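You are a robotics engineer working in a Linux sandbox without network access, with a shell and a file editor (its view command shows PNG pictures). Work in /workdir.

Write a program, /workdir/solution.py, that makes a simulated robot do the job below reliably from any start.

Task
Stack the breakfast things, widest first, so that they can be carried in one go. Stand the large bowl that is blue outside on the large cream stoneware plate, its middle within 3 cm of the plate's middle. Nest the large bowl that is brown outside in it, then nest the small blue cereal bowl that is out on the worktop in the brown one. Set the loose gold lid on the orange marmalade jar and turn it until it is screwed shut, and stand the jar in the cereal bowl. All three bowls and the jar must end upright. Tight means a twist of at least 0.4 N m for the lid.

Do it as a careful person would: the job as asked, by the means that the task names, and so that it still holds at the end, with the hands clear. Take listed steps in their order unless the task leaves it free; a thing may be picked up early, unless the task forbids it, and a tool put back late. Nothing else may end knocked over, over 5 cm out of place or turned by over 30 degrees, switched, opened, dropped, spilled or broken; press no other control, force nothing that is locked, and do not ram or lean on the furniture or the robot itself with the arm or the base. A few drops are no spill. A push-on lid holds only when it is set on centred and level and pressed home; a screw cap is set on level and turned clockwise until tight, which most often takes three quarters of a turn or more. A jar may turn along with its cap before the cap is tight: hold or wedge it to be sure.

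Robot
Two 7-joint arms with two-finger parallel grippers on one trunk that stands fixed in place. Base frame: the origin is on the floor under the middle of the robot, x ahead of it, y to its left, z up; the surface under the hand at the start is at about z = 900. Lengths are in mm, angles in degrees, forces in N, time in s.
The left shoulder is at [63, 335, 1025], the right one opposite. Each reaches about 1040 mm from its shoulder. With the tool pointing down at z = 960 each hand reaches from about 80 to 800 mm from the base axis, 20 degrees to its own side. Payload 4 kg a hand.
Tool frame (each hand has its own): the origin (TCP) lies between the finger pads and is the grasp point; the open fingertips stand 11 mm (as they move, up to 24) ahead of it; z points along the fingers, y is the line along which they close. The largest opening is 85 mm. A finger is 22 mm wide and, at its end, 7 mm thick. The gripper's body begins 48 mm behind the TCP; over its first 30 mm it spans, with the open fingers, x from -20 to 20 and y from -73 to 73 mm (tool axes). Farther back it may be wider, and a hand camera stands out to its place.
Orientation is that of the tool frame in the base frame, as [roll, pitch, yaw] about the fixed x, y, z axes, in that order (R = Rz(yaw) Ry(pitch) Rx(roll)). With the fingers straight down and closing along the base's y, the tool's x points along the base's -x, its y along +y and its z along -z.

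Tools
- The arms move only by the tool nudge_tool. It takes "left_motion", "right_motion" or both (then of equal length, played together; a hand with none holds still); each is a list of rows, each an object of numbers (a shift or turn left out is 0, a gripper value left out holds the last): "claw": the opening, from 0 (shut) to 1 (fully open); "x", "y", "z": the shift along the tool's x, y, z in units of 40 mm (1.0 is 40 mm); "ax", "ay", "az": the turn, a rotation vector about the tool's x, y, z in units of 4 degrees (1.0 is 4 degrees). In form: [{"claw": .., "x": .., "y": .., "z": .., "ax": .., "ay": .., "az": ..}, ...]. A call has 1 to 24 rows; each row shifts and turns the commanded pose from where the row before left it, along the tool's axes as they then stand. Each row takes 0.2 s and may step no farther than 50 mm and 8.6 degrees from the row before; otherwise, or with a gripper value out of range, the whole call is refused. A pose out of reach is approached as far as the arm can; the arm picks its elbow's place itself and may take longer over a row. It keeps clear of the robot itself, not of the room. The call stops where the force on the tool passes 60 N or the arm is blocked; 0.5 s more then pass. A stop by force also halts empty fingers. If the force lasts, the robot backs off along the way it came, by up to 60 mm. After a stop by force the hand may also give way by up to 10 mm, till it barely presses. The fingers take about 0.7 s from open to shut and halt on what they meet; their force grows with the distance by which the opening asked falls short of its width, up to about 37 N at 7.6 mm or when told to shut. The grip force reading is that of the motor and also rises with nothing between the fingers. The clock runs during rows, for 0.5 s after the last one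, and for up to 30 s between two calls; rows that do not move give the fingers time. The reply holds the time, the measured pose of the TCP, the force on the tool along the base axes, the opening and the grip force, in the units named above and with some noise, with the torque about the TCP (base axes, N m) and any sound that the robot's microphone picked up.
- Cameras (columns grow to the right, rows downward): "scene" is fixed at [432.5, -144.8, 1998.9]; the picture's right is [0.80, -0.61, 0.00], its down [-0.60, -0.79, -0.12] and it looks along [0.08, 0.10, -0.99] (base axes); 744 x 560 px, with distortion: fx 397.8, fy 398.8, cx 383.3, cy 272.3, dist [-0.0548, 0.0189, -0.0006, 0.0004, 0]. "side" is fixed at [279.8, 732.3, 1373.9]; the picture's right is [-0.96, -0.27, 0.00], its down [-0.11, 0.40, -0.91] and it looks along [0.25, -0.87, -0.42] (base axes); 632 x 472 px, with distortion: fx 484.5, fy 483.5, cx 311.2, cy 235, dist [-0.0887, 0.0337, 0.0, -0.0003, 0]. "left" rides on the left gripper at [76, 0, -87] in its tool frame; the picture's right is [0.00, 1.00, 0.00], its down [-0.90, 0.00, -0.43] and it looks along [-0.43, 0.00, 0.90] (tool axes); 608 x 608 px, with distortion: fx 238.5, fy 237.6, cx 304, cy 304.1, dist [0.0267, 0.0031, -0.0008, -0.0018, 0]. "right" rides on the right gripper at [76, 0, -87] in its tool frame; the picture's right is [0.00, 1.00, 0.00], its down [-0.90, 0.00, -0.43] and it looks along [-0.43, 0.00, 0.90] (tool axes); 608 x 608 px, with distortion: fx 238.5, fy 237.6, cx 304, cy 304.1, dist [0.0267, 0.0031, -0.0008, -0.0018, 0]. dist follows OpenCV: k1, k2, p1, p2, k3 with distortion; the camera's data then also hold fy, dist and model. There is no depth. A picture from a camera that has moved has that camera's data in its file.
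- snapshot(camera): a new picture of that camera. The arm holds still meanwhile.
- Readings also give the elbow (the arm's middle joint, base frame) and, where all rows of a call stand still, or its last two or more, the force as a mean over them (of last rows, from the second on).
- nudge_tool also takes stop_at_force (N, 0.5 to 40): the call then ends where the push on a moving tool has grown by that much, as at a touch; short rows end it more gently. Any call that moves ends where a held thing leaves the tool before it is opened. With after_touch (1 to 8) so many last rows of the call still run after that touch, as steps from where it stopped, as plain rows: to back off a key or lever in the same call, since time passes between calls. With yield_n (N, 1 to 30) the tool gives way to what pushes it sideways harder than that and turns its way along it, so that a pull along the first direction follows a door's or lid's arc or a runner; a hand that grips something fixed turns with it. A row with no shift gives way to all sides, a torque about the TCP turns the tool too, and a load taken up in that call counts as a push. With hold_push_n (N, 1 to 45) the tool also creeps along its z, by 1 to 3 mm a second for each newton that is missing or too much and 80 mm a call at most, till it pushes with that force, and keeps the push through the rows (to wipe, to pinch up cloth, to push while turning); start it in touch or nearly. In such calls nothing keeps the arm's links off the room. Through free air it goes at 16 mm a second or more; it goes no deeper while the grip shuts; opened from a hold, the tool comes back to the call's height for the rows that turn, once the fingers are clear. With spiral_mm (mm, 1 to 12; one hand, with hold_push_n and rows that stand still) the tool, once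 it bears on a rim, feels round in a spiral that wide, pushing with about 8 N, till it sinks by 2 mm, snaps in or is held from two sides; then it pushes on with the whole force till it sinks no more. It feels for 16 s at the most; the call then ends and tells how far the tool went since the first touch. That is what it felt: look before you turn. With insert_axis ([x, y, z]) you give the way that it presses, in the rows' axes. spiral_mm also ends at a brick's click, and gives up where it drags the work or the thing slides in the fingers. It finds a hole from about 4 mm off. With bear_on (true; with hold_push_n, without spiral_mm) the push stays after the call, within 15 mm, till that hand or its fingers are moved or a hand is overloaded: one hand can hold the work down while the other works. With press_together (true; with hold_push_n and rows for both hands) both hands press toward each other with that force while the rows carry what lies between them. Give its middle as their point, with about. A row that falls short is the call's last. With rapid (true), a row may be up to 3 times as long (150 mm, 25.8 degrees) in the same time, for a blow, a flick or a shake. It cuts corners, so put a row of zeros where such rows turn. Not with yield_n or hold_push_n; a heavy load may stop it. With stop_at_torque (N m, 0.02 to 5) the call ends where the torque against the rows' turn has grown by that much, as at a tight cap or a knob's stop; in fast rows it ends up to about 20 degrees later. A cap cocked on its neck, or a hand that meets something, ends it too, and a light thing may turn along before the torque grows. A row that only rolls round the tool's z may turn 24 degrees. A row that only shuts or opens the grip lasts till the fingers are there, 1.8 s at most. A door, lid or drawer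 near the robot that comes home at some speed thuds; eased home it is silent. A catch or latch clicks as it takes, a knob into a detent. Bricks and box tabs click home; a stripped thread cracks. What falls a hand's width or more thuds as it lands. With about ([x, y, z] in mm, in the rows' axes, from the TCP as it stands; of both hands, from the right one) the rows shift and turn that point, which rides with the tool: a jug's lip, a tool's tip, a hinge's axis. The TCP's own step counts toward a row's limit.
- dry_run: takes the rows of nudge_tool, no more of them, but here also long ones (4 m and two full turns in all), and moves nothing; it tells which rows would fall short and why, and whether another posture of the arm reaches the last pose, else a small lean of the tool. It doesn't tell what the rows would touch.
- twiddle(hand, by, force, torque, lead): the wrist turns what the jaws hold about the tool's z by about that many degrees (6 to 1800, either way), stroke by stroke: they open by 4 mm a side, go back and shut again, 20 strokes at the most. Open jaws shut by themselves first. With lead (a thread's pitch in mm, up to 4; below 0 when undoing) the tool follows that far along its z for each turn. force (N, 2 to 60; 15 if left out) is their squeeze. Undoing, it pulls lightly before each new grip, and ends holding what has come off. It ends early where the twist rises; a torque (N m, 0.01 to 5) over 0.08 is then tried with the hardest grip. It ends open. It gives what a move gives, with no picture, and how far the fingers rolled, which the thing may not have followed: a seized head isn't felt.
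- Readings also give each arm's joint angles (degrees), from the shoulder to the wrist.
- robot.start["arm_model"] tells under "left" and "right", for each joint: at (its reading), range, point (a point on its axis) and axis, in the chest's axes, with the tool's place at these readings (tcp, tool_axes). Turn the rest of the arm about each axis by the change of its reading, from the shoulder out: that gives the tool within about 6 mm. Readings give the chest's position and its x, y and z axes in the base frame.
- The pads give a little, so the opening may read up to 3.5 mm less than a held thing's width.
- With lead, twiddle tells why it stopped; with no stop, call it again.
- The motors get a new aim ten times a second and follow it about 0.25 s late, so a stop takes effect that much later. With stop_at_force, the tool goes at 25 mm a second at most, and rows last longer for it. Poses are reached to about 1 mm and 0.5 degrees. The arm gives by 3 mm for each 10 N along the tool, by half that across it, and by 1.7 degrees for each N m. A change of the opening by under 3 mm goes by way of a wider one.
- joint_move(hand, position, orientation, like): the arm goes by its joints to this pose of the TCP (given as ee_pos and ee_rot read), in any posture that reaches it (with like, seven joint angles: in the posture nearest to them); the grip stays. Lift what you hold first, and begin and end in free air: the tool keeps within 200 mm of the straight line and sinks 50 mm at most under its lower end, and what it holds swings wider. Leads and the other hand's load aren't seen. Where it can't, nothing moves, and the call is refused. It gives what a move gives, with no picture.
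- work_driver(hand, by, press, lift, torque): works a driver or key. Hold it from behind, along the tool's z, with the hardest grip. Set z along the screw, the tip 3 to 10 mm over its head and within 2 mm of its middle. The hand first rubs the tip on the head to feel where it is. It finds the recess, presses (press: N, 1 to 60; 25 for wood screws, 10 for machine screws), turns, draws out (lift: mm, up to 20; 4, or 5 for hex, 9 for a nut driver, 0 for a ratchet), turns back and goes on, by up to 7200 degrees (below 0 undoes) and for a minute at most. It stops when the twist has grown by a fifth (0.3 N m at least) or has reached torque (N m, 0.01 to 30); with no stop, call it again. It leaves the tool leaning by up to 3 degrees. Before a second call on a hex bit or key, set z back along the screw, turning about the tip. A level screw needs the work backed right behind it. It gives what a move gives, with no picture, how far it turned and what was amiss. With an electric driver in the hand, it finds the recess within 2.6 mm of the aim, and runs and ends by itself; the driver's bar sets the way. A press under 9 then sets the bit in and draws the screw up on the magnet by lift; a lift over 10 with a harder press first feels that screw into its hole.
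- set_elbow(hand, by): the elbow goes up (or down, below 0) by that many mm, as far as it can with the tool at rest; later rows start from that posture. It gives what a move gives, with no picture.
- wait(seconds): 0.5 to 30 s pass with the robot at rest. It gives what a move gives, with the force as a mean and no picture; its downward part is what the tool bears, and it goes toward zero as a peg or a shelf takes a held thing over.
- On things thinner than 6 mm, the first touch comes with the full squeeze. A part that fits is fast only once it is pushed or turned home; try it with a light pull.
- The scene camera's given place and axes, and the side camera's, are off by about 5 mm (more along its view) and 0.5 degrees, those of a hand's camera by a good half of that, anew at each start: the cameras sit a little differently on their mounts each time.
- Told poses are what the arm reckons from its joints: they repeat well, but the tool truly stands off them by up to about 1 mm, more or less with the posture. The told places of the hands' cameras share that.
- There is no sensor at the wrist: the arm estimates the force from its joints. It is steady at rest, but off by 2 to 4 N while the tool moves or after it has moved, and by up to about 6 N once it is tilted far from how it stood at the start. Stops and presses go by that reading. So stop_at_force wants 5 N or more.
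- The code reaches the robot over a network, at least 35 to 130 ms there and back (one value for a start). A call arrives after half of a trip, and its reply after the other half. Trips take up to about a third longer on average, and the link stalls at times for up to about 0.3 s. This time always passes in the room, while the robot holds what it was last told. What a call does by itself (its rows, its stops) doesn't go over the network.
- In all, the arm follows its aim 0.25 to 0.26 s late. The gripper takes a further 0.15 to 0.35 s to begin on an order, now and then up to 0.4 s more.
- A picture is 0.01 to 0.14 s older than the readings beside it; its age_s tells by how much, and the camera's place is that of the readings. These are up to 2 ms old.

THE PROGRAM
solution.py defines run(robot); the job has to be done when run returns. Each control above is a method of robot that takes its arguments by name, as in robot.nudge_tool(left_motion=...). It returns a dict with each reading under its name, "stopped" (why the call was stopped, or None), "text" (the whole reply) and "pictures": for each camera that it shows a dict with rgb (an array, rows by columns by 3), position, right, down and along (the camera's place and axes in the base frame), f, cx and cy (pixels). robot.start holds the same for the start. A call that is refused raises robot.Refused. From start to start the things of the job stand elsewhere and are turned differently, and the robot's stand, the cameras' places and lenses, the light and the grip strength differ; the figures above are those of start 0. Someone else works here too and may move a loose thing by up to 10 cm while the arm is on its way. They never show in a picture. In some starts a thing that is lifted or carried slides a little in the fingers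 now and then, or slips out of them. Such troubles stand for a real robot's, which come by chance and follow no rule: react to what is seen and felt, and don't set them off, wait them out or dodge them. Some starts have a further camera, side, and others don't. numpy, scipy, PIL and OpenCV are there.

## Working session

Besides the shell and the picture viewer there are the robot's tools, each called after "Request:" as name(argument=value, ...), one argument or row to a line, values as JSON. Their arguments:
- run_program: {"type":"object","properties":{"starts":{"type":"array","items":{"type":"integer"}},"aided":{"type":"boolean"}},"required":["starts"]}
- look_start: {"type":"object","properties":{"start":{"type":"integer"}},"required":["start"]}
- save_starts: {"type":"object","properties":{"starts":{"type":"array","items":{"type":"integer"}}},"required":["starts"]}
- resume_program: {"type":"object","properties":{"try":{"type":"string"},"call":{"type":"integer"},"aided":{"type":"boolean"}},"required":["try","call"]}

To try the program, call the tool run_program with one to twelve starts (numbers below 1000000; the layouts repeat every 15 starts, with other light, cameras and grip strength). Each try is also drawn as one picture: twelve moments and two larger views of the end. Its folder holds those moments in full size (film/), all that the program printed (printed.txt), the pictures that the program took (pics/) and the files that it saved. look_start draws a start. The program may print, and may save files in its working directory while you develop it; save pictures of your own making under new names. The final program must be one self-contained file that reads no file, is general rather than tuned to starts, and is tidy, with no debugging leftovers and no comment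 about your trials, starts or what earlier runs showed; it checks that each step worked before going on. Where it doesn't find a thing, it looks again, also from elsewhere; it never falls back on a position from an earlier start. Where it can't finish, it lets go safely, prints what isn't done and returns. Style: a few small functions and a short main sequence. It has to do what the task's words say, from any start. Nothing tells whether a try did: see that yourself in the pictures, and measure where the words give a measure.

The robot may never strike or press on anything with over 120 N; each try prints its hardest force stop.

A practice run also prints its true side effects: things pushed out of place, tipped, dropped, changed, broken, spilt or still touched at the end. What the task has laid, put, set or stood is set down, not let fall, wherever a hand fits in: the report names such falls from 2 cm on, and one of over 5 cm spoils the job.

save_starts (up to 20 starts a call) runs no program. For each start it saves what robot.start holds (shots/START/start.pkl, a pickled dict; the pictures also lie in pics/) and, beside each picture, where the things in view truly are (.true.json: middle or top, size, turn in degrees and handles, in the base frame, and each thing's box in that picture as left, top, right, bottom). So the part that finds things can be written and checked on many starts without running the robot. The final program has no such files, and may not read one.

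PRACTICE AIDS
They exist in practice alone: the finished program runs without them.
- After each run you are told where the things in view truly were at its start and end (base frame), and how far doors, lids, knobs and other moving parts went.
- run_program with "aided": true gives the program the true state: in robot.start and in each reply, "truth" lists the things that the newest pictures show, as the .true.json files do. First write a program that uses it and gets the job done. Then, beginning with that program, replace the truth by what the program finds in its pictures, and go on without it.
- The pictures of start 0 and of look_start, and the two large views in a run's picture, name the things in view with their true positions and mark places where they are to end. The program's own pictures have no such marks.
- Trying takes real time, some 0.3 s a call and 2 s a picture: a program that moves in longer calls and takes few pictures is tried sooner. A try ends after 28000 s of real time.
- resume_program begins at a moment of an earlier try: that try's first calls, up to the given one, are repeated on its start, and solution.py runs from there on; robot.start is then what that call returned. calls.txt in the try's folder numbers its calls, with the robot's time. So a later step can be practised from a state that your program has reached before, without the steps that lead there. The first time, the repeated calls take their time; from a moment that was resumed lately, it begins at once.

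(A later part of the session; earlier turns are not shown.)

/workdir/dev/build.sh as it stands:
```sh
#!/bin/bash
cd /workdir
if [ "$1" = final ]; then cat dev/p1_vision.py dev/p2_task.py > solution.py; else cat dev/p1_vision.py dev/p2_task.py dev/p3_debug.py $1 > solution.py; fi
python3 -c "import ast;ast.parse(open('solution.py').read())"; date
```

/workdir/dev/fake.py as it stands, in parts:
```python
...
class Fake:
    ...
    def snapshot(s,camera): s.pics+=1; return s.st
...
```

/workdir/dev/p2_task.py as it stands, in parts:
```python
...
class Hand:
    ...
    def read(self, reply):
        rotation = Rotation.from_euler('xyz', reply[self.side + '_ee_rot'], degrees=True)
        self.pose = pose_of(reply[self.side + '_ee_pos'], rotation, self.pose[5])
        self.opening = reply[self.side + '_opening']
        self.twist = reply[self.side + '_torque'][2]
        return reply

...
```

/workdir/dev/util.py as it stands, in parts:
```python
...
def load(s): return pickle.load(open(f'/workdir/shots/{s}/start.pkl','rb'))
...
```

Request:
run_program(
  starts=[1,2,3],
  aided=true,
)

```text
start 1: the program crashed; ended at 24 s after 6 calls; force stops 0; side effects: none; picture: runs/007_start1/film.png
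truly, at the start (base frame, mm): serving bowl middle [457.0, 231.0, 950.0], turned -91.0 degrees; large stoneware plate middle [427.0, -60.0, 912.0], turned 85.0 degrees; serving bowl middle [411.0, -441.0, 950.0], turned 9.0 degrees; serving bowl top [457.0, 231.0, 908.0], turned -91.0 degrees; cereal bowl middle [793.0, 174.0, 934.0], turned -88.0 degrees; serving bowl brown top [411.0, -441.0, 908.0], turned 9.0 degrees; orange marmalade jar middle [630.0, 40.0, 951.0], turned -90.0 degrees; dirty bowl top [793.0, 174.0, 908.0], turned -88.0 degrees; mug middle [400.0, 432.0, 947.0], turned -90.0 degrees; lid middle [630.0, 180.0, 907.0], turned -90.0 degrees
truly, at the end (base frame, mm): serving bowl middle [405.0, 227.0, 950.0], turned -91.0 degrees; large stoneware plate middle [427.0, -60.0, 912.0], turned 85.0 degrees; serving bowl middle [411.0, -441.0, 950.0], turned 9.0 degrees; serving bowl top [405.0, 227.0, 908.0], turned -91.0 degrees; cereal bowl middle [793.0, 174.0, 934.0], turned -88.0 degrees; serving bowl brown top [411.0, -441.0, 908.0], turned 9.0 degrees; orange marmalade jar middle [630.0, 40.0, 951.0], turned -90.0 degrees; dirty bowl top [793.0, 174.0, 908.0], turned -88.0 degrees; mug middle [400.0, 432.0, 947.0], turned -90.0 degrees; lid middle [630.0, 180.0, 907.0], turned -90.0 degrees; sink plug middle [580.0, 495.0, 914.0], turned -90.0 degrees; notepad middle [597.0, -420.0, 904.0], turned -90.0 degrees; sponge middle [702.0, 413.0, 916.0]; steel scourer middle [750.0, 328.0, 916.0]; mug middle [625.0, -590.0, 947.0], turned -120.0 degrees
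    S plate 3 [428. -60. 924.] 0.81
    S blue bowl 3 [ 458.  231. 1000.] 0.71
    S brown bowl 3 [ 412. -445. 1000.] 0.81
    S cereal bowl 3 [796. 176. 968.] 0.8
    S jar 3 [ 625.   41. 1003.] 0.83
    S lid 3 [627. 172. 914.] 0.63
#1 6.4 r move<travel [ 348.8 -268.3 1205.7] F [-0.7 -1.   0.7] Tz -0.2 o 85.3 0.0 j [16, -6, 5, 83, -1, 97, 46]  
#2 11.8 r move<travel [ 360.2 -369.7 1219.4] F [-0.5 -1.2 -0.8] Tz -0.15 o 85.3 0.0 j [-5, -8, 9, 84, -7, 94, -52]  
#3 17.2 l move<travel [ 341.5  227.6 1138. ] F [0.1 0.3 0. ] Tz -0.07 o 42.4 0.0 j [20, -7, 1, 96, 0, 84, 38]  
#4 22.6 l move<travel [ 349.9  281.2 1085.5] F [-1.9  0.6  1.2] Tz -0.06 o 42.4 0.1 j [0, -11, -4, 110, -6, 69, -67]  
#5 23.6 l move<travel [ 349.4  280.9 1053. ] F [0.1 0.2 2. ] Tz -0.02 o 42.4 0.1 j [0, -10, -4, 116, -6, 62, -67]  
#6 snap left
Traceback (most recent call last):
  File "solution.py", line 769, in run
    _run(Spy(robot))
    ~~~~^^^^^^^^^^^^
  File "solution.py", line 714, in run
    persist(scene, 'blue bowl', stack, 'plate')
    ~~~~~~~^^^^^^^^^^^^^^^^^^^^^^^^^^^^^^^^^^^^
  File "solution.py", line 580, in persist
    return step(scene, hand, name, attempt, *arguments)
  File "solution.py", line 605, in stack
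    pick_up(scene, hand, name, attempt)
    ~~~~~~~^^^^^^^^^^^^^^^^^^^^^^^^^^^^
  File "solution.py", line 481, in pick_up
    if not scene.recheck(hand.view(), name):
                         ~~~~~~~~~^^
  File "solution.py", line 283, in view
    reply = self.read(reply or self.robot.snapshot(camera=self.side))
  File "solution.py", line 276, in read
    rotation = Rotation.from_euler('xyz', reply[self.side + '_ee_rot'], degrees=True)
                                          ~~~~~^^^^^^^^^^^^^^^^^^^^^^^
KeyError: 'left_ee_rot'

start 2: the program crashed; ended at 24 s after 6 calls; force stops 0; side effects: none; picture: runs/007_start2/film.png
truly, at the start (base frame, mm): serving bowl middle [470.0, 270.0, 950.0], turned -90.0 degrees; large stoneware plate middle [490.0, 0.0, 912.0], turned -90.0 degrees; serving bowl middle [470.0, -280.0, 950.0], turned -90.0 degrees; serving bowl top [470.0, 270.0, 908.0], turned -90.0 degrees; cereal bowl middle [808.0, 250.0, 934.0], turned 93.0 degrees; serving bowl brown top [470.0, -280.0, 908.0], turned -90.0 degrees; orange marmalade jar middle [680.0, 90.0, 951.0], turned -90.0 degrees; dirty bowl top [808.0, 250.0, 908.0], turned 93.0 degrees; mug middle [450.0, 482.0, 947.0], turned -90.0 degrees; lid middle [680.0, 230.0, 907.0], turned -90.0 degrees
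truly, at the end (base frame, mm): serving bowl middle [470.0, 270.0, 950.0], turned -90.0 degrees; large stoneware plate middle [490.0, 0.0, 912.0], turned -90.0 degrees; serving bowl middle [470.0, -280.0, 950.0], turned -90.0 degrees; serving bowl top [470.0, 270.0, 908.0], turned -90.0 degrees; cereal bowl middle [808.0, 250.0, 934.0], turned 93.0 degrees; serving bowl brown top [470.0, -280.0, 908.0], turned -90.0 degrees; orange marmalade jar middle [680.0, 90.0, 951.0], turned -90.0 degrees; dirty bowl top [808.0, 250.0, 908.0], turned 93.0 degrees; mug middle [450.0, 482.0, 947.0], turned -90.0 degrees; lid middle [680.0, 230.0, 907.0], turned -90.0 degrees; sink plug middle [630.0, 545.0, 914.0], turned -90.0 degrees; notepad middle [647.0, -370.0, 904.0], turned -90.0 degrees; sponge middle [752.0, 463.0, 916.0]; dish brush middle [450.0, -650.0, 920.0], turned -90.0 degrees
    S plate 3 [491.  -3. 924.] 0.85
    S blue bowl 3 [ 470.  267. 1000.] 0.77
    S brown bowl 3 [ 469. -283. 1000.] 0.73
    S cereal bowl 3 [805. 254. 968.] 0.69
    S jar 3 [ 670.   89. 1003.] 0.78
    S lid 3 [678. 229. 914.] 0.79
#1 6.4 r move<travel [ 364.5 -221.7 1205.6] F [ 0.4 -1.3  0.1] Tz -0.1 o 85.1 0.0 j [30, -3, 10, 80, 0, 96, 38]  
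#2 11.9 r move<travel [ 359.5 -370.6 1219.8] F [ 1.2 -0.6  1.6] Tz 0.08 o 85.1 0.0 j [10, -9, 20, 84, -5, 94, -55]  
#3 17.3 l move<travel [ 365.8  295.  1138.3] F [ 0.1 -1.8  0.8] Tz 0.12 o 42.2 0.1 j [-107, 9, -119, 94, 6, 84, 46]  
#4 22.7 l move<travel [ 361.2  317.4 1085.5] F [-0.3 -1.4  2.3] Tz 0.13 o 42.2 0.1 j [-135, 12, -138, 108, 3, 68, -68]  
#5 23.7 l move<travel [ 361.7  317.5 1053.1] F [-0.2 -0.7  0.6] Tz 0.07 o 42.2 0.0 j [-137, 10, -137, 114, 2, 62, -66]  
#6 snap left
Traceback (most recent call last):
  File "solution.py", line 769, in run
    _run(Spy(robot))
    ~~~~^^^^^^^^^^^^
  File "solution.py", line 714, in run
    persist(scene, 'blue bowl', stack, 'plate')
    ~~~~~~~^^^^^^^^^^^^^^^^^^^^^^^^^^^^^^^^^^^^
  File "solution.py", line 580, in persist
    return step(scene, hand, name, attempt, *arguments)
  File "solution.py", line 605, in stack
    pick_up(scene, hand, name, attempt)
    ~~~~~~~^^^^^^^^^^^^^^^^^^^^^^^^^^^^
  File "solution.py", line 481, in pick_up
    if not scene.recheck(hand.view(), name):
                         ~~~~~~~~~^^
  File "solution.py", line 283, in view
    reply = self.read(reply or self.robot.snapshot(camera=self.side))
  File "solution.py", line 276, in read
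    rotation = Rotation.from_euler('xyz', reply[self.side + '_ee_rot'], degrees=True)
                                          ~~~~~^^^^^^^^^^^^^^^^^^^^^^^
KeyError: 'left_ee_rot'

start 3: the program crashed; ended at 24 s after 6 calls; force stops 0; side effects: none; picture: runs/007_start3/film.png
truly, at the start (base frame, mm): serving bowl middle [340.0, 183.0, 950.0], turned -95.0 degrees; large stoneware plate middle [390.0, -100.0, 912.0], turned -90.0 degrees; serving bowl middle [364.0, -439.0, 950.0], turned 95.0 degrees; serving bowl top [340.0, 183.0, 908.0], turned -95.0 degrees; cereal bowl middle [775.0, 120.0, 934.0], turned -90.0 degrees; serving bowl brown top [364.0, -439.0, 908.0], turned 95.0 degrees; orange marmalade jar middle [580.0, -10.0, 951.0], turned -90.0 degrees; dirty bowl top [775.0, 120.0, 908.0], turned -90.0 degrees; mug middle [350.0, 382.0, 947.0], turned -90.0 degrees; lid middle [580.0, 130.0, 907.0], turned -90.0 degrees
truly, at the end (base frame, mm): serving bowl middle [340.0, 183.0, 950.0], turned -95.0 degrees; large stoneware plate middle [390.0, -100.0, 912.0], turned -90.0 degrees; serving bowl middle [364.0, -439.0, 950.0], turned 95.0 degrees; serving bowl top [340.0, 183.0, 908.0], turned -95.0 degrees; cereal bowl middle [775.0, 120.0, 934.0], turned -90.0 degrees; serving bowl brown top [364.0, -439.0, 908.0], turned 95.0 degrees; orange marmalade jar middle [580.0, -10.0, 951.0], turned -90.0 degrees; dirty bowl top [775.0, 120.0, 908.0], turned -90.0 degrees; mug middle [350.0, 382.0, 947.0], turned -90.0 degrees; notepad middle [547.0, -470.0, 904.0], turned -90.0 degrees; lid middle [580.0, 130.0, 907.0], turned -90.0 degrees; sink plug middle [530.0, 445.0, 914.0], turned -90.0 degrees; mug middle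 [575.0, -640.0, 947.0], turned -120.0 degrees; block of cheese middle [672.0, -499.0, 924.0], turned -70.0 degrees
    S plate 3 [ 389. -102.  924.] 0.86
    S blue bowl 3 [ 338.  180. 1000.] 0.7
    S brown bowl 3 [ 364. -445. 1000.] 0.71
    S cereal bowl 3 [772. 116. 968.] 0.84
    S jar 3 [ 568.  -10. 1003.] 0.64
    S lid 3 [573. 124. 914.] 0.89
#1 6.5 r move<travel [ 351.9 -262.1 1205.6] F [-0.1 -0.3  1.1] Tz -0.02 o 85.1 0.0 j [18, -6, 6, 83, -1, 96, 45]  
#2 11.9 r move<travel [ 359.4 -370.5 1219.6] F [ 1.9 -0.8 -0.2] Tz 0.09 o 85.1 0.0 j [-4, -8, 10, 83, -7, 95, -52]  
#3 17.3 l move<travel [ 288.4  188.2 1138. ] F [ 0.5 -1.2 -2.8] Tz 0.01 o 42.4 0.1 j [24, -11, -6, 99, -1, 85, 27]  
#4 22.7 l move<travel [ 230.5  229.9 1085. ] F [ 0.5 -0.1 -1.1] Tz -0.06 o 42.4 0.0 j [-7, -29, -18, 119, -12, 76, -72]  
#5 23.7 l move<travel [ 229.9  230.7 1053.7] F [-0.7  0.4  0.8] Tz 0.08 o 42.4 0.0 j [-8, -28, -18, 124, -13, 71, -72]  
#6 snap left
Traceback (most recent call last):
  File "solution.py", line 769, in run
    _run(Spy(robot))
    ~~~~^^^^^^^^^^^^
  File "solution.py", line 714, in run
    persist(scene, 'blue bowl', stack, 'plate')
    ~~~~~~~^^^^^^^^^^^^^^^^^^^^^^^^^^^^^^^^^^^^
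  File "solution.py", line 580, in persist
    return step(scene, hand, name, attempt, *arguments)
  File "solution.py", line 605, in stack
    pick_up(scene, hand, name, attempt)
    ~~~~~~~^^^^^^^^^^^^^^^^^^^^^^^^^^^^
  File "solution.py", line 481, in pick_up
    if not scene.recheck(hand.view(), name):
                         ~~~~~~~~~^^
  File "solution.py", line 283, in view
    reply = self.read(reply or self.robot.snapshot(camera=self.side))
  File "solution.py", line 276, in read
    rotation = Rotation.from_euler('xyz', reply[self.side + '_ee_rot'], degrees=True)
                                          ~~~~~^^^^^^^^^^^^^^^^^^^^^^^
KeyError: 'left_ee_rot'
```

```bash
cd /workdir && python3 - <<'E'
import re
s=open('dev/p2_task.py').read()
s=s.replace("reply = self.read(reply or self.robot.snapshot(camera=self.side))","reply = reply or self.robot.snapshot(camera=self.side)")
open('dev/p2_task.py','w').write(s)
import pickle
l=pickle.load(open('runs/007_start2/log.pkl','rb'))
print(l[-1].keys())
for j in l[0]['arm_model']['left']['joints'] if 'joints' in l[0]['arm_model']['left'] else l[0]['arm_model']['left'].items(): print(j)
import sys; sys.path.insert(0,'dev')
from util import load
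for i in range(15):
    s=load(i); print(i,s['left_joint angles'],s['right_joint angles'])
E
dev/build.sh
```

```text
dict_keys(['stopped', 'taken', 'truth', 'call', 'cams', 'eyes'])
('at', [-58.76, 17.66, -94.56, 77.67, 18.01, 103.06, 147.77])
('range', [[-175.0, 175.0], [-126.0, 126.0], [-175.0, 175.0], [2.0, 145.0], [-175.0, 175.0], [-117.0, 117.0], [-175.0, 175.0]])
('point', [[60.0, 330.0, -128.4], [55.4, 332.8, 0.0], [83.1, 390.7, 200.5], [112.6, 440.3, 402.9], [281.6, 328.5, 452.1], [369.2, 274.0, 476.2], [369.1, 273.6, 308.7]])
('axis', [[0.0, 0.0, -1.0], [-0.855, 0.5186, 0.0], [0.1574, 0.2594, 0.9529], [0.5606, 0.7709, -0.3024], [0.8278, -0.5129, 0.2271], [0.527, 0.8499, -0.0013], [0.0003, -0.0017, -1.0]])
('slides', [False, False, False, False, False, False, False])
('tcp', [369.2, 273.3, 166.7])
('tool_axes', [[-1.0, -0.0075, -0.0003], [-0.0075, 1.0, -0.0017], [0.0003, -0.0017, -1.0]])
0 [33.1, 2.9, 3.0, 70.3, -0.2, 106.8, 149.9] [26.1, -0.7, -1.9, 80.7, -0.1, 100.1, 151.9]
1 [30.8, 0.7, 1.2, 79.1, 0.1, 100.1, 150.5] [30.3, 1.7, 0.0, 78.2, 0.0, 100.1, 149.7]
2 [-58.8, 17.7, -94.6, 77.7, 18.0, 103.1, 147.8] [38.3, 12.9, -1.7, 65.1, 0.4, 102.0, 140.1]
3 [31.9, 4.3, -0.7, 75.4, 0.1, 100.2, 147.4] [31.2, 3.3, -0.5, 76.5, 0.0, 100.2, 148.3]
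4 [28.4, 6.5, -6.7, 73.1, 0.8, 100.5, 145.1] [30.8, 3.0, -0.7, 76.8, 0.1, 100.1, 148.4]
5 [31.5, 3.4, 0.5, 70.8, -0.1, 105.8, 149.2] [32.7, 8.1, -3.5, 71.0, 0.4, 100.8, 143.8]
6 [27.0, 5.1, -7.0, 74.6, 0.7, 100.3, 146.2] [32.1, 10.1, -5.1, 61.1, 1.0, 108.6, 143.1]
7 [27.2, 5.4, -7.0, 74.2, 0.7, 100.4, 146.0] [35.4, 10.7, -2.1, 62.9, 0.4, 106.4, 142.7]
8 [23.3, 4.2, -9.8, 75.6, 0.7, 100.2, 147.1] [30.8, 2.7, -0.3, 77.1, 0.0, 100.2, 148.9]
9 [108.0, -16.8, 58.2, 80.2, 14.9, 108.3, 133.9] [33.4, 7.0, -1.3, 72.5, 0.1, 100.5, 145.2]
10 [26.4, -0.5, -1.9, 80.4, 0.0, 100.1, 151.7] [30.6, 3.6, -1.4, 76.2, 0.1, 100.3, 147.9]
11 [31.0, 8.5, -6.0, 70.6, 0.9, 100.9, 143.2] [30.8, 5.1, -1.8, 69.3, 0.2, 105.6, 147.5]
12 [28.1, 1.6, -2.2, 78.2, 0.0, 100.1, 149.7] [32.2, 4.3, -0.4, 75.4, 0.0, 100.3, 147.4]
13 [60.5, -3.4, 32.7, 69.5, 2.0, 113.2, 153.0] [35.6, 9.6, -1.6, 69.3, 0.4, 101.1, 142.9]
14 [28.8, 8.4, -8.5, 70.8, 1.2, 100.8, 143.0] [27.4, 0.9, -1.2, 71.3, 0.0, 107.7, 151.5]
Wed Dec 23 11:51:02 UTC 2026
```

Request:
run_program(
  starts=[1,2,3],
  aided=true,
)

```text
start 1: the program ran to its end; ended at 179 s after 122 calls; force stops 0; side effects: plate was pushed out of place; serving bowl is still touched; picture: runs/008_start1/film.png
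truly, at the start (base frame, mm): serving bowl middle [457.0, 231.0, 950.0], turned -91.0 degrees; large stoneware plate middle [427.0, -60.0, 912.0], turned 85.0 degrees; serving bowl middle [411.0, -441.0, 950.0], turned 9.0 degrees; serving bowl top [457.0, 231.0, 908.0], turned -91.0 degrees; cereal bowl middle [793.0, 174.0, 934.0], turned -88.0 degrees; serving bowl brown top [411.0, -441.0, 908.0], turned 9.0 degrees; orange marmalade jar middle [630.0, 40.0, 951.0], turned -90.0 degrees; dirty bowl top [793.0, 174.0, 908.0], turned -88.0 degrees; mug middle [400.0, 432.0, 947.0], turned -90.0 degrees; lid middle [630.0, 180.0, 907.0], turned -90.0 degrees
truly, at the end (base frame, mm): serving bowl middle [372.0, 180.0, 955.0], turned -49.0 degrees; large stoneware plate middle [451.0, -254.0, 912.0], turned 77.0 degrees; serving bowl middle [435.0, -47.0, 950.0], turned 12.0 degrees; serving bowl top [370.0, 176.0, 913.0], turned -49.0 degrees; cereal bowl middle [434.0, -51.0, 942.0], turned -90.0 degrees; serving bowl brown top [435.0, -47.0, 908.0], turned 12.0 degrees; orange marmalade jar middle [506.0, 250.0, 951.0], turned -89.0 degrees; dirty bowl top [434.0, -51.0, 916.0], turned -90.0 degrees; lid middle [630.0, 180.0, 907.0], turned -90.0 degrees; mug middle [400.0, 432.0, 947.0], turned -90.0 degrees; sink plug middle [580.0, 495.0, 914.0], turned -90.0 degrees; sponge middle [702.0, 413.0, 916.0]; steel scourer middle [750.0, 328.0, 916.0]; book rest middle [876.0, 376.0, 941.0], turned -123.0 degrees; drinking glass middle [733.0, 656.0, 952.0], turned -70.0 degrees
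truly, parts that move: kitchen scale tare button slides from 0 (shut) to 2 (open) mm: -0 at the start, -0 to -0 on the way, -0 at the end; washing-up liquid flip lid turns from 0 (shut) to 150 (open) degrees: -0 at the start, -0 to -0 on the way, -0 at the end; spray bottle trigger turns from 0 (shut) to 20 (open) degrees: -0 at the start, -0 to -0 on the way, -0 at the end
e<pick_up [ 615.7   44.8 1031. ] F [-1.3  0.2  2.6] Tz 0.0 o 85.3 0.0 j [10, 30, -28, 78, 22, 51, -17]  
#105 149.6 l feel<pick_up [ 626.4   40.5 1006.4] F [0.4 0.1 1.2] Tz -0.04 o 85.3 0.0 j [12, 32, -27, 79, 23, 48, -19]  
#106 151.7 l grip<pick_up [ 626.4   41.  1006.2] F [0.7 0.5 1.2] Tz 0.06 o 57.1 29.6 j [12, 32, -27, 79, 23, 48, -19]  
#107 153.4 l move<carry [ 626.    40.  1019.5] F [-1.4  0.  -5.1] Tz 0.02 o 55.2 29.4 j [12, 32, -27, 77, 22, 51, -18]  
#108 snap left
    M jar [ 630.5   37.  1015.3    0.2    0.4] -> [ 631.4   36.9 1013.4    0.3    0.6] TRUE [631.0, 39.0, 962.0] top 1013.5 tilt 1 yaw -89.0
#109 154.5 l move<carry [ 624.5   41.7 1042.9] F [-2.   0.  -5.2] Tz -0.19 o 55.2 29.3 j [11, 31, -28, 75, 21, 53, -17]  
#110 157.8 l move<carry [ 500.1  250.9 1043.2] F [ 0.8 -1.8 -3.1] Tz 0.26 o 55.2 30.1 j [-27, 6, -34, 108, -7, 43, 23]  
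#111 158.8 l move<carry [ 499.5  251.  1027.3] F [ 0.3  0.1 -3.4] Tz -0.06 o 55.2 29.8 j [-26, 7, -34, 110, -6, 40, 23]  
#112 snap left
    M jar [ 505.   247.9 1021.3   -0.    -0.3] -> [ 504.8  248.  1020.9   -0.    -0.3] TRUE [505.0, 250.0, 970.0] top 1021.5 tilt 1 yaw -89.0
#113 160.1 l move<carry [ 500.1  251.1 1021.8] F [ 0.2 -0.8 -2.7] Tz 0.12 o 55.2 29.4 j [-26, 8, -34, 110, -6, 39, 22]  
#114 161.6 l feel<lower [ 500.9  251.3 1008.5] F [ 0.8  1.6 -0.7] Tz -0.13 o 55.2 29.8 j [-26, 9, -33, 112, -5, 37, 22] TOUCH 
#115 163.0 l grip<let_go [ 500.2  251.  1008.9] F [1.  0.2 1.9] Tz -0.11 o 85.3 0.0 j [-26, 8, -33, 112, -5, 36, 22]  
#116 164.8 l move<let_go [ 472.1  264.3 1073.9] F [ 0.6 -0.3 -1.1] Tz -0.07 o 85.3 0.0 j [-31, -1, -32, 108, -13, 50, 30]  
#117 snap left
    S jar 1 [ 504.1  248.3 1002.1] 0.44
    M jar [ 504.1  248.3 1002.1    0.     0. ] -> [507.1 248.8 999.4  -0.    0. ] TRUE [506.0, 250.0, 951.0] top 1002.5 tilt 0 yaw -89.0
#118 165.9 l move<travel [ 471.9  263.9 1085. ] F [ 0.4 -0.3 -1.7] Tz -0.11 o 85.3 0.1 j [-31, -1, -31, 106, -13, 52, 30]  
#119 168.5 l move<travel [ 481.2  320.2 1095.3] F [-1.5 -0.3  0.4] Tz 0.09 o 85.3 0.1 j [-23, 18, -35, 79, 10, 86, 59]  
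#120 172.7 r move<travel [ 300.3  -49.  1199.3] F [ 0.1 -0.8 -0.5] Tz 0.0 o 85.3 0.1 j [41, 9, -10, 69, 2, 102, -26]  
#121 176.5 r move<steady_jar [ 441.1  218.7 1124. ] F [ 1.2 -1.  -1.1] Tz -0.09 o 85.3 0.1 j [75, 27, 0, 102, 106, 51, -130]  
#122 178.9 r move<steady_jar [ 446.2  226.1 1003.4] F [ 5.4  7.  43.7] Tz -0.32 o 85.7 0.6 j [74, 41, -1, 107, 120, 59, -156]  
Not done: the right hand did not get there (no reach)

start 2: the program ran to its end; ended at 518 s after 387 calls; force stops 0; side effects: jam jar tipped; jam jar was dropped, not set down; orange marmalade jar was let fall 15 cm into its place; picture: runs/008_start2/film.png
truly, at the start (base frame, mm): serving bowl middle [470.0, 270.0, 950.0], turned -90.0 degrees; large stoneware plate middle [490.0, 0.0, 912.0], turned -90.0 degrees; serving bowl middle [470.0, -280.0, 950.0], turned -90.0 degrees; serving bowl top [470.0, 270.0, 908.0], turned -90.0 degrees; cereal bowl middle [808.0, 250.0, 934.0], turned 93.0 degrees; serving bowl brown top [470.0, -280.0, 908.0], turned -90.0 degrees; orange marmalade jar middle [680.0, 90.0, 951.0], turned -90.0 degrees; dirty bowl top [808.0, 250.0, 908.0], turned 93.0 degrees; mug middle [450.0, 482.0, 947.0], turned -90.0 degrees; lid middle [680.0, 230.0, 907.0], turned -90.0 degrees
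truly, at the end (base frame, mm): serving bowl middle [493.0, 1.0, 958.0], turned -109.0 degrees; large stoneware plate middle [490.0, 0.0, 912.0], turned -90.0 degrees; serving bowl middle [493.0, 1.0, 984.0], turned -86.0 degrees; serving bowl top [493.0, 1.0, 916.0], turned -109.0 degrees; cereal bowl middle [496.0, -1.0, 976.0], turned 85.0 degrees; serving bowl brown top [494.0, 0.0, 942.0], turned -86.0 degrees; orange marmalade jar middle [612.0, 189.0, 936.0], turned -133.0 degrees; dirty bowl top [496.0, -1.0, 950.0], turned 85.0 degrees; mug middle [450.0, 482.0, 947.0], turned -90.0 degrees; notepad middle [647.0, -370.0, 904.0], turned -90.0 degrees; sink plug middle [630.0, 545.0, 914.0], turned -90.0 degrees
truly, parts that move: spray bottle trigger turns from 0 (shut) to 20 (open) degrees: -0 at the start, -0 to -0 on the way, -0 at the end; wall cupboard light button slides from 0 (shut) to 2 (open) mm: -0 at the start, -0 to -0 on the way, -0 at the end; kettle lid turns from 0 (shut) to 82 (open) degrees: -0 at the start, -0 to -0 on the way, -0 at the end; kettle switch turns from 0 (shut) to 14 (open) degrees: 0 at the start, 0 to 0 on the way, 0 at the end
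lt 0 yaw -85.0
    M lid [ 777. -395.  929.    0.    0.] -> None TRUE [517.0, 284.0, 1003.0] top 1010.0 tilt 0 yaw -85.0
#369 498.9 l move<travel [ 359.6  369.1 1219.2] F [ 0.2 -1.   1.5] Tz -0.01 o 76.2 0.0 j [-111, 18, -122, 82, 12, 95, -73]  
#370 502.1 r move<travel [ 359.8 -371.7 1219.4] F [ 2.1 -3.  -2. ] Tz 0.19 o 85.1 0.0 j [-60, -9, -33, 82, -15, 97, -41]  
#371 snap left
#372 snap right
#373 snap scene
    S lid 3 [ 783. -398.  914.] 0.54
    S lid 3 [ 771. -395.  929.] 0.68
    S lid 3 [ 762. -395.  944.] 0.61
    S lid 3 [ 750. -398.  959.] 0.49
#374 506.3 r move<travel [ 721.5 -389.2 1085.2] F [ 0.6 -0.6 -1. ] Tz -0.05 o 85.1 0.1 j [-9, 52, -26, 21, 24, 101, -110]  
#375 507.8 r move<travel [ 764.8 -393.1  980.2] F [ 0.9 -1.3 -1.1] Tz -0.1 o 85.1 0.0 j [-9, 59, -24, 25, 23, 91, -111]  
#376 snap right
    S lid 1 [ 768. -384.  929.] 0.55
    M lid [ 768. -384.  929.    0.    0.] -> None TRUE [517.0, 284.0, 1003.0] top 1010.0 tilt 0 yaw -85.0
    M lid [ 771. -395.  929.    0.    0.] -> None TRUE [517.0, 284.0, 1003.0] top 1010.0 tilt 0 yaw -85.0
#377 509.6 r move<pick_up [ 710.6 -390.1 1101.2] F [ 0.3 -2.3  1.4] Tz -0.08 o 85.1 0.0 j [-9, 50, -26, 21, 24, 103, -110]  
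#378 snap right
    S lid 1 [ 770. -388.  929.] 0.55
    M lid [ 770. -388.  929.    0.    0.] -> None TRUE [517.0, 284.0, 1003.0] top 1010.0 tilt 0 yaw -85.0
    M lid [ 771. -395.  929.    0.    0.] -> None TRUE [517.0, 284.0, 1003.0] top 1010.0 tilt 0 yaw -85.0
lid: no steady sight of the lid
#379 510.7 r grip<withdraw [ 710.9 -390.1 1100.7] F [ 0.6 -2.3  1. ] Tz -0.05 o 85.1 0.1 j [-9, 51, -26, 20, 25, 104, -110]  
#380 511.7 r move<withdraw [ 697.2 -389.4 1120.8] F [ 1.5 -2.1 -0.6] Tz -0.02 o 85.1 0.0 j [-9, 48, -26, 21, 24, 105, -110]  
#381 512.7 l move<travel [ 360.5  370.  1221. ] F [ 0.9 -1.8  1.2] Tz 0.09 o 76.2 0.0 j [-111, 18, -121, 81, 12, 95, -73]  
#382 515.7 r move<travel [ 359.3 -369.6 1219.1] F [ 1.  -1.4  0.2] Tz 0.15 o 85.1 0.1 j [-58, -9, -31, 83, -15, 96, -42]  
#383 snap left
#384 snap right
#385 snap scene
    S lid 3 [ 783. -398.  914.] 0.56
    S lid 3 [ 774. -395.  929.] 0.67
    S lid 3 [ 762. -395.  944.] 0.61
    S lid 3 [ 750. -398.  959.] 0.49
lid: the lid is out of reach
#386 517.3 r grip<withdraw [ 359.7 -368.7 1219.2] F [ 1.2 -1.5 -0.1] Tz 0.12 o 85.1 0.1 j [-58, -9, -32, 83, -15, 96, -42]  
#387 518.4 r move<withdraw [ 359.3 -368.8 1239.4] F [ 1.6 -2.4 -1.1] Tz 0.02 o 85.1 0.0 j [-57, -8, -32, 78, -15, 100, -43]  
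Not done: gave up on the lid

start 3: the program ran to its end; ended at 132 s after 81 calls; force stops 0; side effects: serving bowl tipped; picture: runs/008_start3/film.png
truly, at the start (base frame, mm): serving bowl middle [340.0, 183.0, 950.0], turned -95.0 degrees; large stoneware plate middle [390.0, -100.0, 912.0], turned -90.0 degrees; serving bowl middle [364.0, -439.0, 950.0], turned 95.0 degrees; serving bowl top [340.0, 183.0, 908.0], turned -95.0 degrees; cereal bowl middle [775.0, 120.0, 934.0], turned -90.0 degrees; serving bowl brown top [364.0, -439.0, 908.0], turned 95.0 degrees; orange marmalade jar middle [580.0, -10.0, 951.0], turned -90.0 degrees; dirty bowl top [775.0, 120.0, 908.0], turned -90.0 degrees; mug middle [350.0, 382.0, 947.0], turned -90.0 degrees; lid middle [580.0, 130.0, 907.0], turned -90.0 degrees
truly, at the end (base frame, mm): serving bowl middle [371.0, -46.0, 978.0], turned -33.0 degrees; large stoneware plate middle [391.0, -95.0, 912.0], turned -89.0 degrees; serving bowl middle [384.0, -99.0, 980.0], turned 83.0 degrees; cereal bowl middle [377.0, -92.0, 972.0], turned -98.0 degrees; serving bowl brown top [382.0, -103.0, 938.0], turned 83.0 degrees; orange marmalade jar middle [580.0, -10.0, 951.0], turned -90.0 degrees; dirty bowl top [376.0, -95.0, 946.0], turned -98.0 degrees; lid middle [580.0, 130.0, 907.0], turned -90.0 degrees; notepad middle [547.0, -470.0, 904.0], turned -90.0 degrees; mug middle [575.0, -640.0, 947.0], turned -120.0 degrees; block of cheese middle [672.0, -499.0, 924.0], turned -70.0 degrees
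truly, parts that move: washing-up liquid flip lid turns from 0 (shut) to 150 (open) degrees: -0 at the start, -0 to -0 on the way, -0 at the end; spray bottle trigger turns from 0 (shut) to 20 (open) degrees: -0 at the start, -0 to -0 on the way, -0 at the end
 104.4 r move<let_go [ 275.4 -129.4 1093.3] F [-0.1 -1.   0.1] Tz -0.07 o 16.0 0.0 j [-7, -13, -43, 106, -5, 72, -116]  
#66 snap right
    S brown bowl 1 [ 389.9  -93.  1030.3] 0.26
    M brown bowl [ 389.9  -93.  1030.3    0.     0. ] -> [ 389.2  -96.1 1028.6   -4.8    1.7] TRUE [387.0, -100.0, 980.0] top 1030.0 tilt 5 yaw 80.0
#67 107.2 r move<travel [ 358.3 -370.5 1220.1] F [-0.2 -0.6 -1. ] Tz 0.06 o 16.0 0.0 j [-11, -8, 5, 84, -8, 95, -51]  
#68 110.6 l move<travel [ 692.8  153.  1084.6] F [-1.2 -1.5 -1.6] Tz -0.23 o 41.9 0.0 j [4, 38, -23, 50, 13, 76, -87]  
#69 111.8 l move<travel [ 691.3  154.2 1018. ] F [ 0.1  0.7 -3.2] Tz 0.23 o 41.9 0.0 j [3, 38, -22, 62, 13, 64, -88]  
#70 snap left
    S cereal bowl 1 [773. 117. 968.] 0.54
    M cereal bowl [773. 117. 968.   0.   0.] -> [773.2 118.  968.1  -0.1  -0.7] TRUE [775.0, 120.0, 934.0] top 968.0 tilt 0 yaw -90.0
#71 113.0 l move<pick_up [698.4 151.7 997.3] F [ 1.4 -0.4 -1.2] Tz 0.01 o 41.9 0.0 j [4, 40, -22, 64, 14, 60, -88]  
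#72 115.2 l feel<pick_up [707.3 149.  970. ] F [-0.6 -1.4 -1.2] Tz -0.02 o 41.9 0.0 j [4, 42, -21, 65, 14, 57, -88]  
#73 117.1 l grip<pick_up [707.6 148.8 971.2] F [ 3.2 -1.8  1.6] Tz -0.09 o 4.0 36.0 j [4, 42, -21, 65, 14, 56, -88]  
#74 118.5 l move<carry [707.3 149.5 984.2] F [ 0.5  0.6 -4.2] Tz -0.18 o 4.0 36.6 j [4, 42, -21, 63, 13, 60, -87]  
#75 snap left
    M cereal bowl [772.9 118.7 980.3   0.1  -0.1] -> [770.8 116.5 981.3   0.4  -0.5] TRUE [774.0, 117.0, 946.0] top 980.0 tilt 0 yaw -94.0
#76 121.0 l move<carry [ 709.   151.5 1120.1] F [ 1.3  0.3 -5. ] Tz 0.1 o 3.5 35.0 j [6, 41, -22, 38, 12, 84, -85]  
#77 126.4 l move<carry [ 327.1  -64.4 1121. ] F [ 1.9  0.2 -4.5] Tz -0.3 o 3.5 34.8 j [40, 13, -29, 82, 19, 73, -137]  
#78 snap left
    M cereal bowl [ 390.6  -97.2 1118.    -0.1   -0.1] -> [ 394.2  -98.3 1114.    -0.5   -2.3] TRUE [394.0, -96.0, 1082.0] top 1116.0 tilt 0 yaw -95.0
    M brown bowl [ 389.2  -96.1 1028.6   -4.8    1.7] -> None TRUE [388.0, -98.0, 980.0] top 1030.0 tilt 5 yaw 88.0
#79 128.7 l move<carry [ 322.7  -66.8 1062.5] F [-11.4   5.6  30.7] Tz 0.21 o 3.5 34.9 j [38, 20, -31, 83, 17, 72, -136]  
cereal bowl: the left hand did not get there (no reach)
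#80 130.6 l grip<withdraw [ 323.4  -67.  1062.6] F [ 1.1 -0.9 -1.4] Tz -0.23 o 18.9 0.1 j [38, 20, -31, 83, 16, 73, -136]  
#81 131.6 l move<withdraw [ 329.   -65.4 1065. ] F [ 2.6  0.6 -1.4] Tz -0.23 o 18.9 0.0 j [37, 20, -30, 83, 16, 72, -135]  
Not done: the left hand did not get there (no reach)
```

```bash
cd /workdir && head -75 runs/008_start1/printed.txt | cut -c1-190
```

```text
    S plate 3 [428. -60. 924.] 0.81
    S blue bowl 3 [ 458.  231. 1000.] 0.71
    S brown bowl 3 [ 412. -445. 1000.] 0.81
    S cereal bowl 3 [796. 176. 968.] 0.8
    S jar 3 [ 625.   41. 1003.] 0.83
    S lid 3 [627. 172. 914.] 0.63
#1 6.2 r move<travel [ 348.9 -268.4 1205.4] F [-0.8 -1.2  0.6] Tz -0.23 o 85.3 0.0 j [16, -6, 6, 83, -1, 97, 46]  
#2 11.6 r move<travel [ 360.4 -369.9 1220.4] F [ 0.1 -1.3 -0.5] Tz -0.13 o 85.3 0.0 j [-5, -8, 9, 83, -7, 94, -52]  
#3 17.0 l move<travel [ 341.8  227.7 1138.3] F [-0.9  0.1  0.5] Tz -0.07 o 42.4 0.0 j [20, -7, 1, 96, 0, 84, 38]  
#4 22.4 l move<travel [ 350.   281.1 1084.6] F [-1.3  0.9  1.6] Tz -0.17 o 42.4 0.1 j [0, -11, -4, 111, -6, 69, -67]  
#5 23.3 l move<travel [ 349.2  280.5 1053.1] F [-0.1  0.2  2.5] Tz -0.05 o 42.4 0.1 j [0, -10, -4, 116, -6, 62, -66]  
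#6 snap left
    S blue bowl 1 [ 422.  239. 1000.] 0.51
    M blue bowl [ 422.  239. 1000.    0.    0.] -> [ 420.4  240.3 1001.2    0.3   -0.3] TRUE [399.0, 247.0, 950.0] top 1000.0 tilt 0 yaw -91.0
#7 24.5 l move<travel [ 349.8  281.1 1085.8] F [-0.9  0.4 -0.3] Tz 0.07 o 42.4 0.0 j [0, -11, -4, 110, -6, 69, -67]  
#8 25.5 l move<travel [ 311.4  290.4 1085.4] F [0.2 0.  0.2] Tz -0.16 o 42.4 0.1 j [1, -17, -1, 114, -5, 71, -67]  
#9 26.5 l move<travel [ 311.9  290.5 1053.5] F [-1.   0.1  1.1] Tz -0.17 o 42.4 0.1 j [1, -16, -2, 120, -5, 64, -66]  
#10 snap left
    S blue bowl 1 [ 388.4  250.3 1001.2] 0.5
    M blue bowl [ 388.4  250.3 1001.2    0.     0. ] -> [ 387.   249.8 1001.3    0.5   -0.3] TRUE [386.0, 251.0, 950.0] top 1000.0 tilt 0 yaw -91.0
#11 27.6 l move<travel [ 311.7  290.3 1085.1] F [-0.6  0.3 -0.4] Tz -0.07 o 42.4 0.1 j [1, -17, -2, 115, -5, 70, -66]  
#12 28.7 l move<travel [ 278.3  300.1 1085.7] F [-0.1  0.   1.6] Tz 0.01 o 42.4 0.1 j [0, -22, 0, 117, -5, 73, -65]  
#13 29.7 l move<travel [ 279.   300.  1054.4] F [-1.1  1.4  1.8] Tz -0.22 o 42.4 0.1 j [0, -21, 0, 122, -6, 67, -64]  
#14 snap left
    S blue bowl 1 [ 389.   249.8 1001.3] 0.49
    M blue bowl [ 389.   249.8 1001.3    0.     0. ] -> [ 387.5  250.  1001.2    0.3   -0.4] TRUE [386.0, 251.0, 950.0] top 1000.0 tilt 0 yaw -91.0
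#15 30.9 l move<pick_up [ 284.9  297.2 1027.8] F [-1.   0.5  1.9] Tz 0.06 o 42.4 0.0 j [0, -19, -1, 126, -6, 61, -63]  
#16 32.9 l feel<pick_up [ 289.7  295.1 1000.3] F [ 0.1 -0.6  2.1] Tz 0.02 o 42.4 0.1 j [0, -17, -2, 131, -6, 54, -64]  
#17 34.3 l grip<pick_up [289.9 295.5 999.8] F [-1.   0.8  1.9] Tz 0.21 o 3.6 26.4 j [0, -17, -1, 130, -6, 54, -64]  
#18 35.5 l move<carry [ 289.4  295.8 1015.3] F [-1.   0.5 -8.3] Tz 0.14 o 5.7 28.9 j [0, -18, -2, 128, -6, 58, -64]  
#19 snap left
    M blue bowl [ 386.9  250.1 1016.5    0.5   -0.4] -> [ 380.7  244.3 1021.5   -2.1    5.4] TRUE [381.0, 247.0, 957.0] top 1007.0 tilt 5 yaw -95.0
#20 36.7 l move<carry [ 297.1  302.  1031.3] F [-0.3 -1.4 -7.9] Tz -0.09 o 6.3 29.3 j [-1, -22, -3, 129, -4, 56, -65]  
#21 40.7 l move<carry [ 338.2   -7.5 1033.1] F [-1.3  5.9 -2.1] Tz 0.12 o 6.3 29.7 j [21, 18, -51, 98, 31, 66, -146]  
#22 snap left
    M blue bowl [ 429.4  -58.3 1044.4    0.6    0.6] -> [ 430.7  -55.7 1040.8    0.8    2.9] TRUE [435.0, -46.0, 968.0] top 1018.0 tilt 9 yaw -93.0
    M plate [428. -60. 924.   0.   0.] -> None TRUE [445.0, -238.0, 912.0] top 924.0 tilt 0 yaw 81.0
#23 41.9 l move<carry [ 335.8  -12.  1031.6] F [-0.6  3.5 -2.5] Tz 0.19 o 6.3 30.1 j [23, 16, -50, 100, 34, 63, -150]  
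#24 42.9 l move<carry [ 336.5  -12.6 1014.6] F [-1.7  3.5 -0.2] Tz 0.28 o 4.0 26.1 j [24, 18, -49, 102, 36, 61, -152]  
#25 snap left
    M blue bowl [ 428.3  -61.  1028.    -0.1   -0.2] -> [ 434.7  -61.7 1021.5    5.1   -9. ] TRUE [441.0, -55.0, 971.0] top 1021.0 tilt 10 yaw -93.0
#26 44.1 l move<carry [ 330.    -8.9 1023.3] F [-0.2  4.2 -4.5] Tz 0.39 o 4.0 26.7 j [14, 17, -52, 100, 23, 60, -140]  
#27 45.5 l feel<lower [ 328.7   -9.8 1017.8] F [-1.1  3.8 -3.1] Tz 0.35 o 3.6 26.4 j [14, 17, -52, 101, 23, 58, -141] TOUCH 
#28 47.0 l feel<lower [ 330.2   -9.5 1011.1] F [-1.7  3.6 -1.6] Tz 0.39 o 3.6 26.5 j [15, 17, -51, 102, 24, 57, -141] TOUCH 
#29 49.1 l grip<let_go [ 330.2   -9.8 1012.6] F [-0.7  1.4  0.5] Tz 0.01 o 14.7 0.1 j [15, 17, -51, 102, 23, 58, -141]  
#30 50.9 l move<let_go [ 317.3   -2.2 1073.2] F [-0.5  0.  -1. ] Tz 0.0 o 14.7 0.0 j [11, 11, -53, 96, 17, 66, -134]  
#31 snap left
    S blue bowl 1 [ 425.1  -47.6 1007.9] 0.38
    M blue bowl [ 425.1  -47.6 1007.9    0.     0. ] -> [ 429.8  -47.  1001.3    0.3   -0.5] TRUE [428.0, -45.0, 950.0] top 1000.0 tilt 0 yaw -88.0
#32 52.1 l move<travel [ 318.    -2.4 1084.5] F [-0.8  0.5 -0.6] Tz -0.13 o 14.7 0.0 j [11, 11, -53, 94, 16, 68, -133]  
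#33 55.5 l move<travel [ 360.1  370.8 1219.9] F [-0.2 -0.9  0.5] Tz -0.01 o 14.7 0.0 j [-20, -8, -2, 83, -10, 95, -49]  
#34 57.4 r move<travel [ 308.8 -492.7 1085. ] F [ 0.3 -0.1  0.1] Tz -0.1 o 42.4 0.2 j [-14, -7, 27, 107, -8, 75, -22]  
#35 58.4 r move<travel [ 308.9 -492.8 1055.7] F [-0.2 -0.4  1.5] Tz 0.03 o 42.4 0.0 j [-14, -6, 28, 111, -9, 70, -20]  
#36 snap right
    S brown bowl 1 [ 409. -452. 1000.] 0.43
    M brown bowl [ 409. -452. 1000.    0.    0.] -> [ 408.  -454.5 1001.3    0.2    0.1] TRUE [406.0, -456.0, 950.0] top 1000.0 tilt 0 yaw 9.0
#37 59.6 r move<travel [ 305.7 -502.9 1057.1] F [ 0.3 -0.4 -0.3] Tz -0.16 o 42.4 0.1 j [-15, -5, 29, 110, -9, 71, -18]  
#38 snap right
    S brown bowl 1 [ 409.  -453.5 1001.3] 0.45
    M brown bowl [ 409.  -453.5 1001.3    0.     0. ] -> [ 408.  -454.8 1001.1    0.3    0.2] TRUE [406.0, -456.0, 950.0] top 1000.0 tilt 0 yaw 9.0
#39 60.8 r move<pick_up [ 310.2 -500.5 1030.6] F [ 0.2 -0.6  0. ] Tz 0.04 o 42.4 0.0 j [-15, -4, 29, 114, -10, 65, -16]  
#40 62.8 r feel<pick_up [ 316.1 -498.3 1003.7] F [-0.1 -0.7  0.5] Tz 0.07 o 42.4 0.0 j [-15, -1, 30, 117, -13, 60, -14]  
#41 64.3 r grip<pick_up [ 316.  -500.  1003.1] F [ 0.8 -4.   0.6] Tz -0.59 o 4.8 27.9 j [-15, -1, 30, 117, -12, 60, -15]  
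#42 65.6 r move<carry [ 315.8 -497.9 1018.8] F [ 1.2 -0.4 -6.1] Tz -0.24 o 6.1 29.7 j [-14, -2, 29, 115, -10, 63, -17]  
#43 snap right
    M brown bowl [ 406.9 -450.9 1015.7   -0.1    0.7] -> [ 397.5 -451.9 1021.7   -1.7    8.2] TRUE [404.0, -452.0, 958.0] top 1008.0 tilt 4 yaw 12.0
#44 67.4 r move<carry [ 326.4 -502.1 1105.4] F [ 0.7 -0.9 -7.6] Tz -0.25 o 6.7 29.5 j [-16, -8, 31, 105, -15, 74, -14]  
#45 72.5 r move<carry [ 349.9  -93.5 1104.2] F [ 1.3 -3.7 -5.3] Tz -0.12 o 8.0 30.0 j [1, -5, -41, 102, 5, 63, -108]  
#46 snap right
    M brown bowl [ 430.1  -47.7 1120.5    0.    -0.3] -> [ 442.7  -45.  1112.9    3.6   -0.9] TRUE [442.0, -49.0, 1045.0] top 1095.0 tilt 4 yaw 11.0
    M blue bowl [ 429.8  -47.  1001.3    0.3   -0.5] -> None TRUE [422.0, 106.0, 950.0] top 1000.0 tilt 0 yaw -79.0
#47 73.8 r move<carry [ 336.8  -95.5 1104.5] F [ 1.5 -1.5 -6.3] Tz -0.31 o 7.6 30.2 j [2, -4, -43, 102, 8, 66, -112]  
#48 75.5 r move<carry [ 335.8  -97.  1036.5] F [ 1.3 -3.5 -4.2] Tz -0.12 o 5.2 28.5 j [3, 0, -46, 112, 13, 55, -119]  
#49 snap right
    M brown bowl [ 428.8  -48.1 1040.6    0.2    0.2] -> [ 428.8  -48.  1040.3   -2.6   -5.4] TRUE [433.0, -52.0, 989.0] top 1039.0 tilt 6 yaw 12.0
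```

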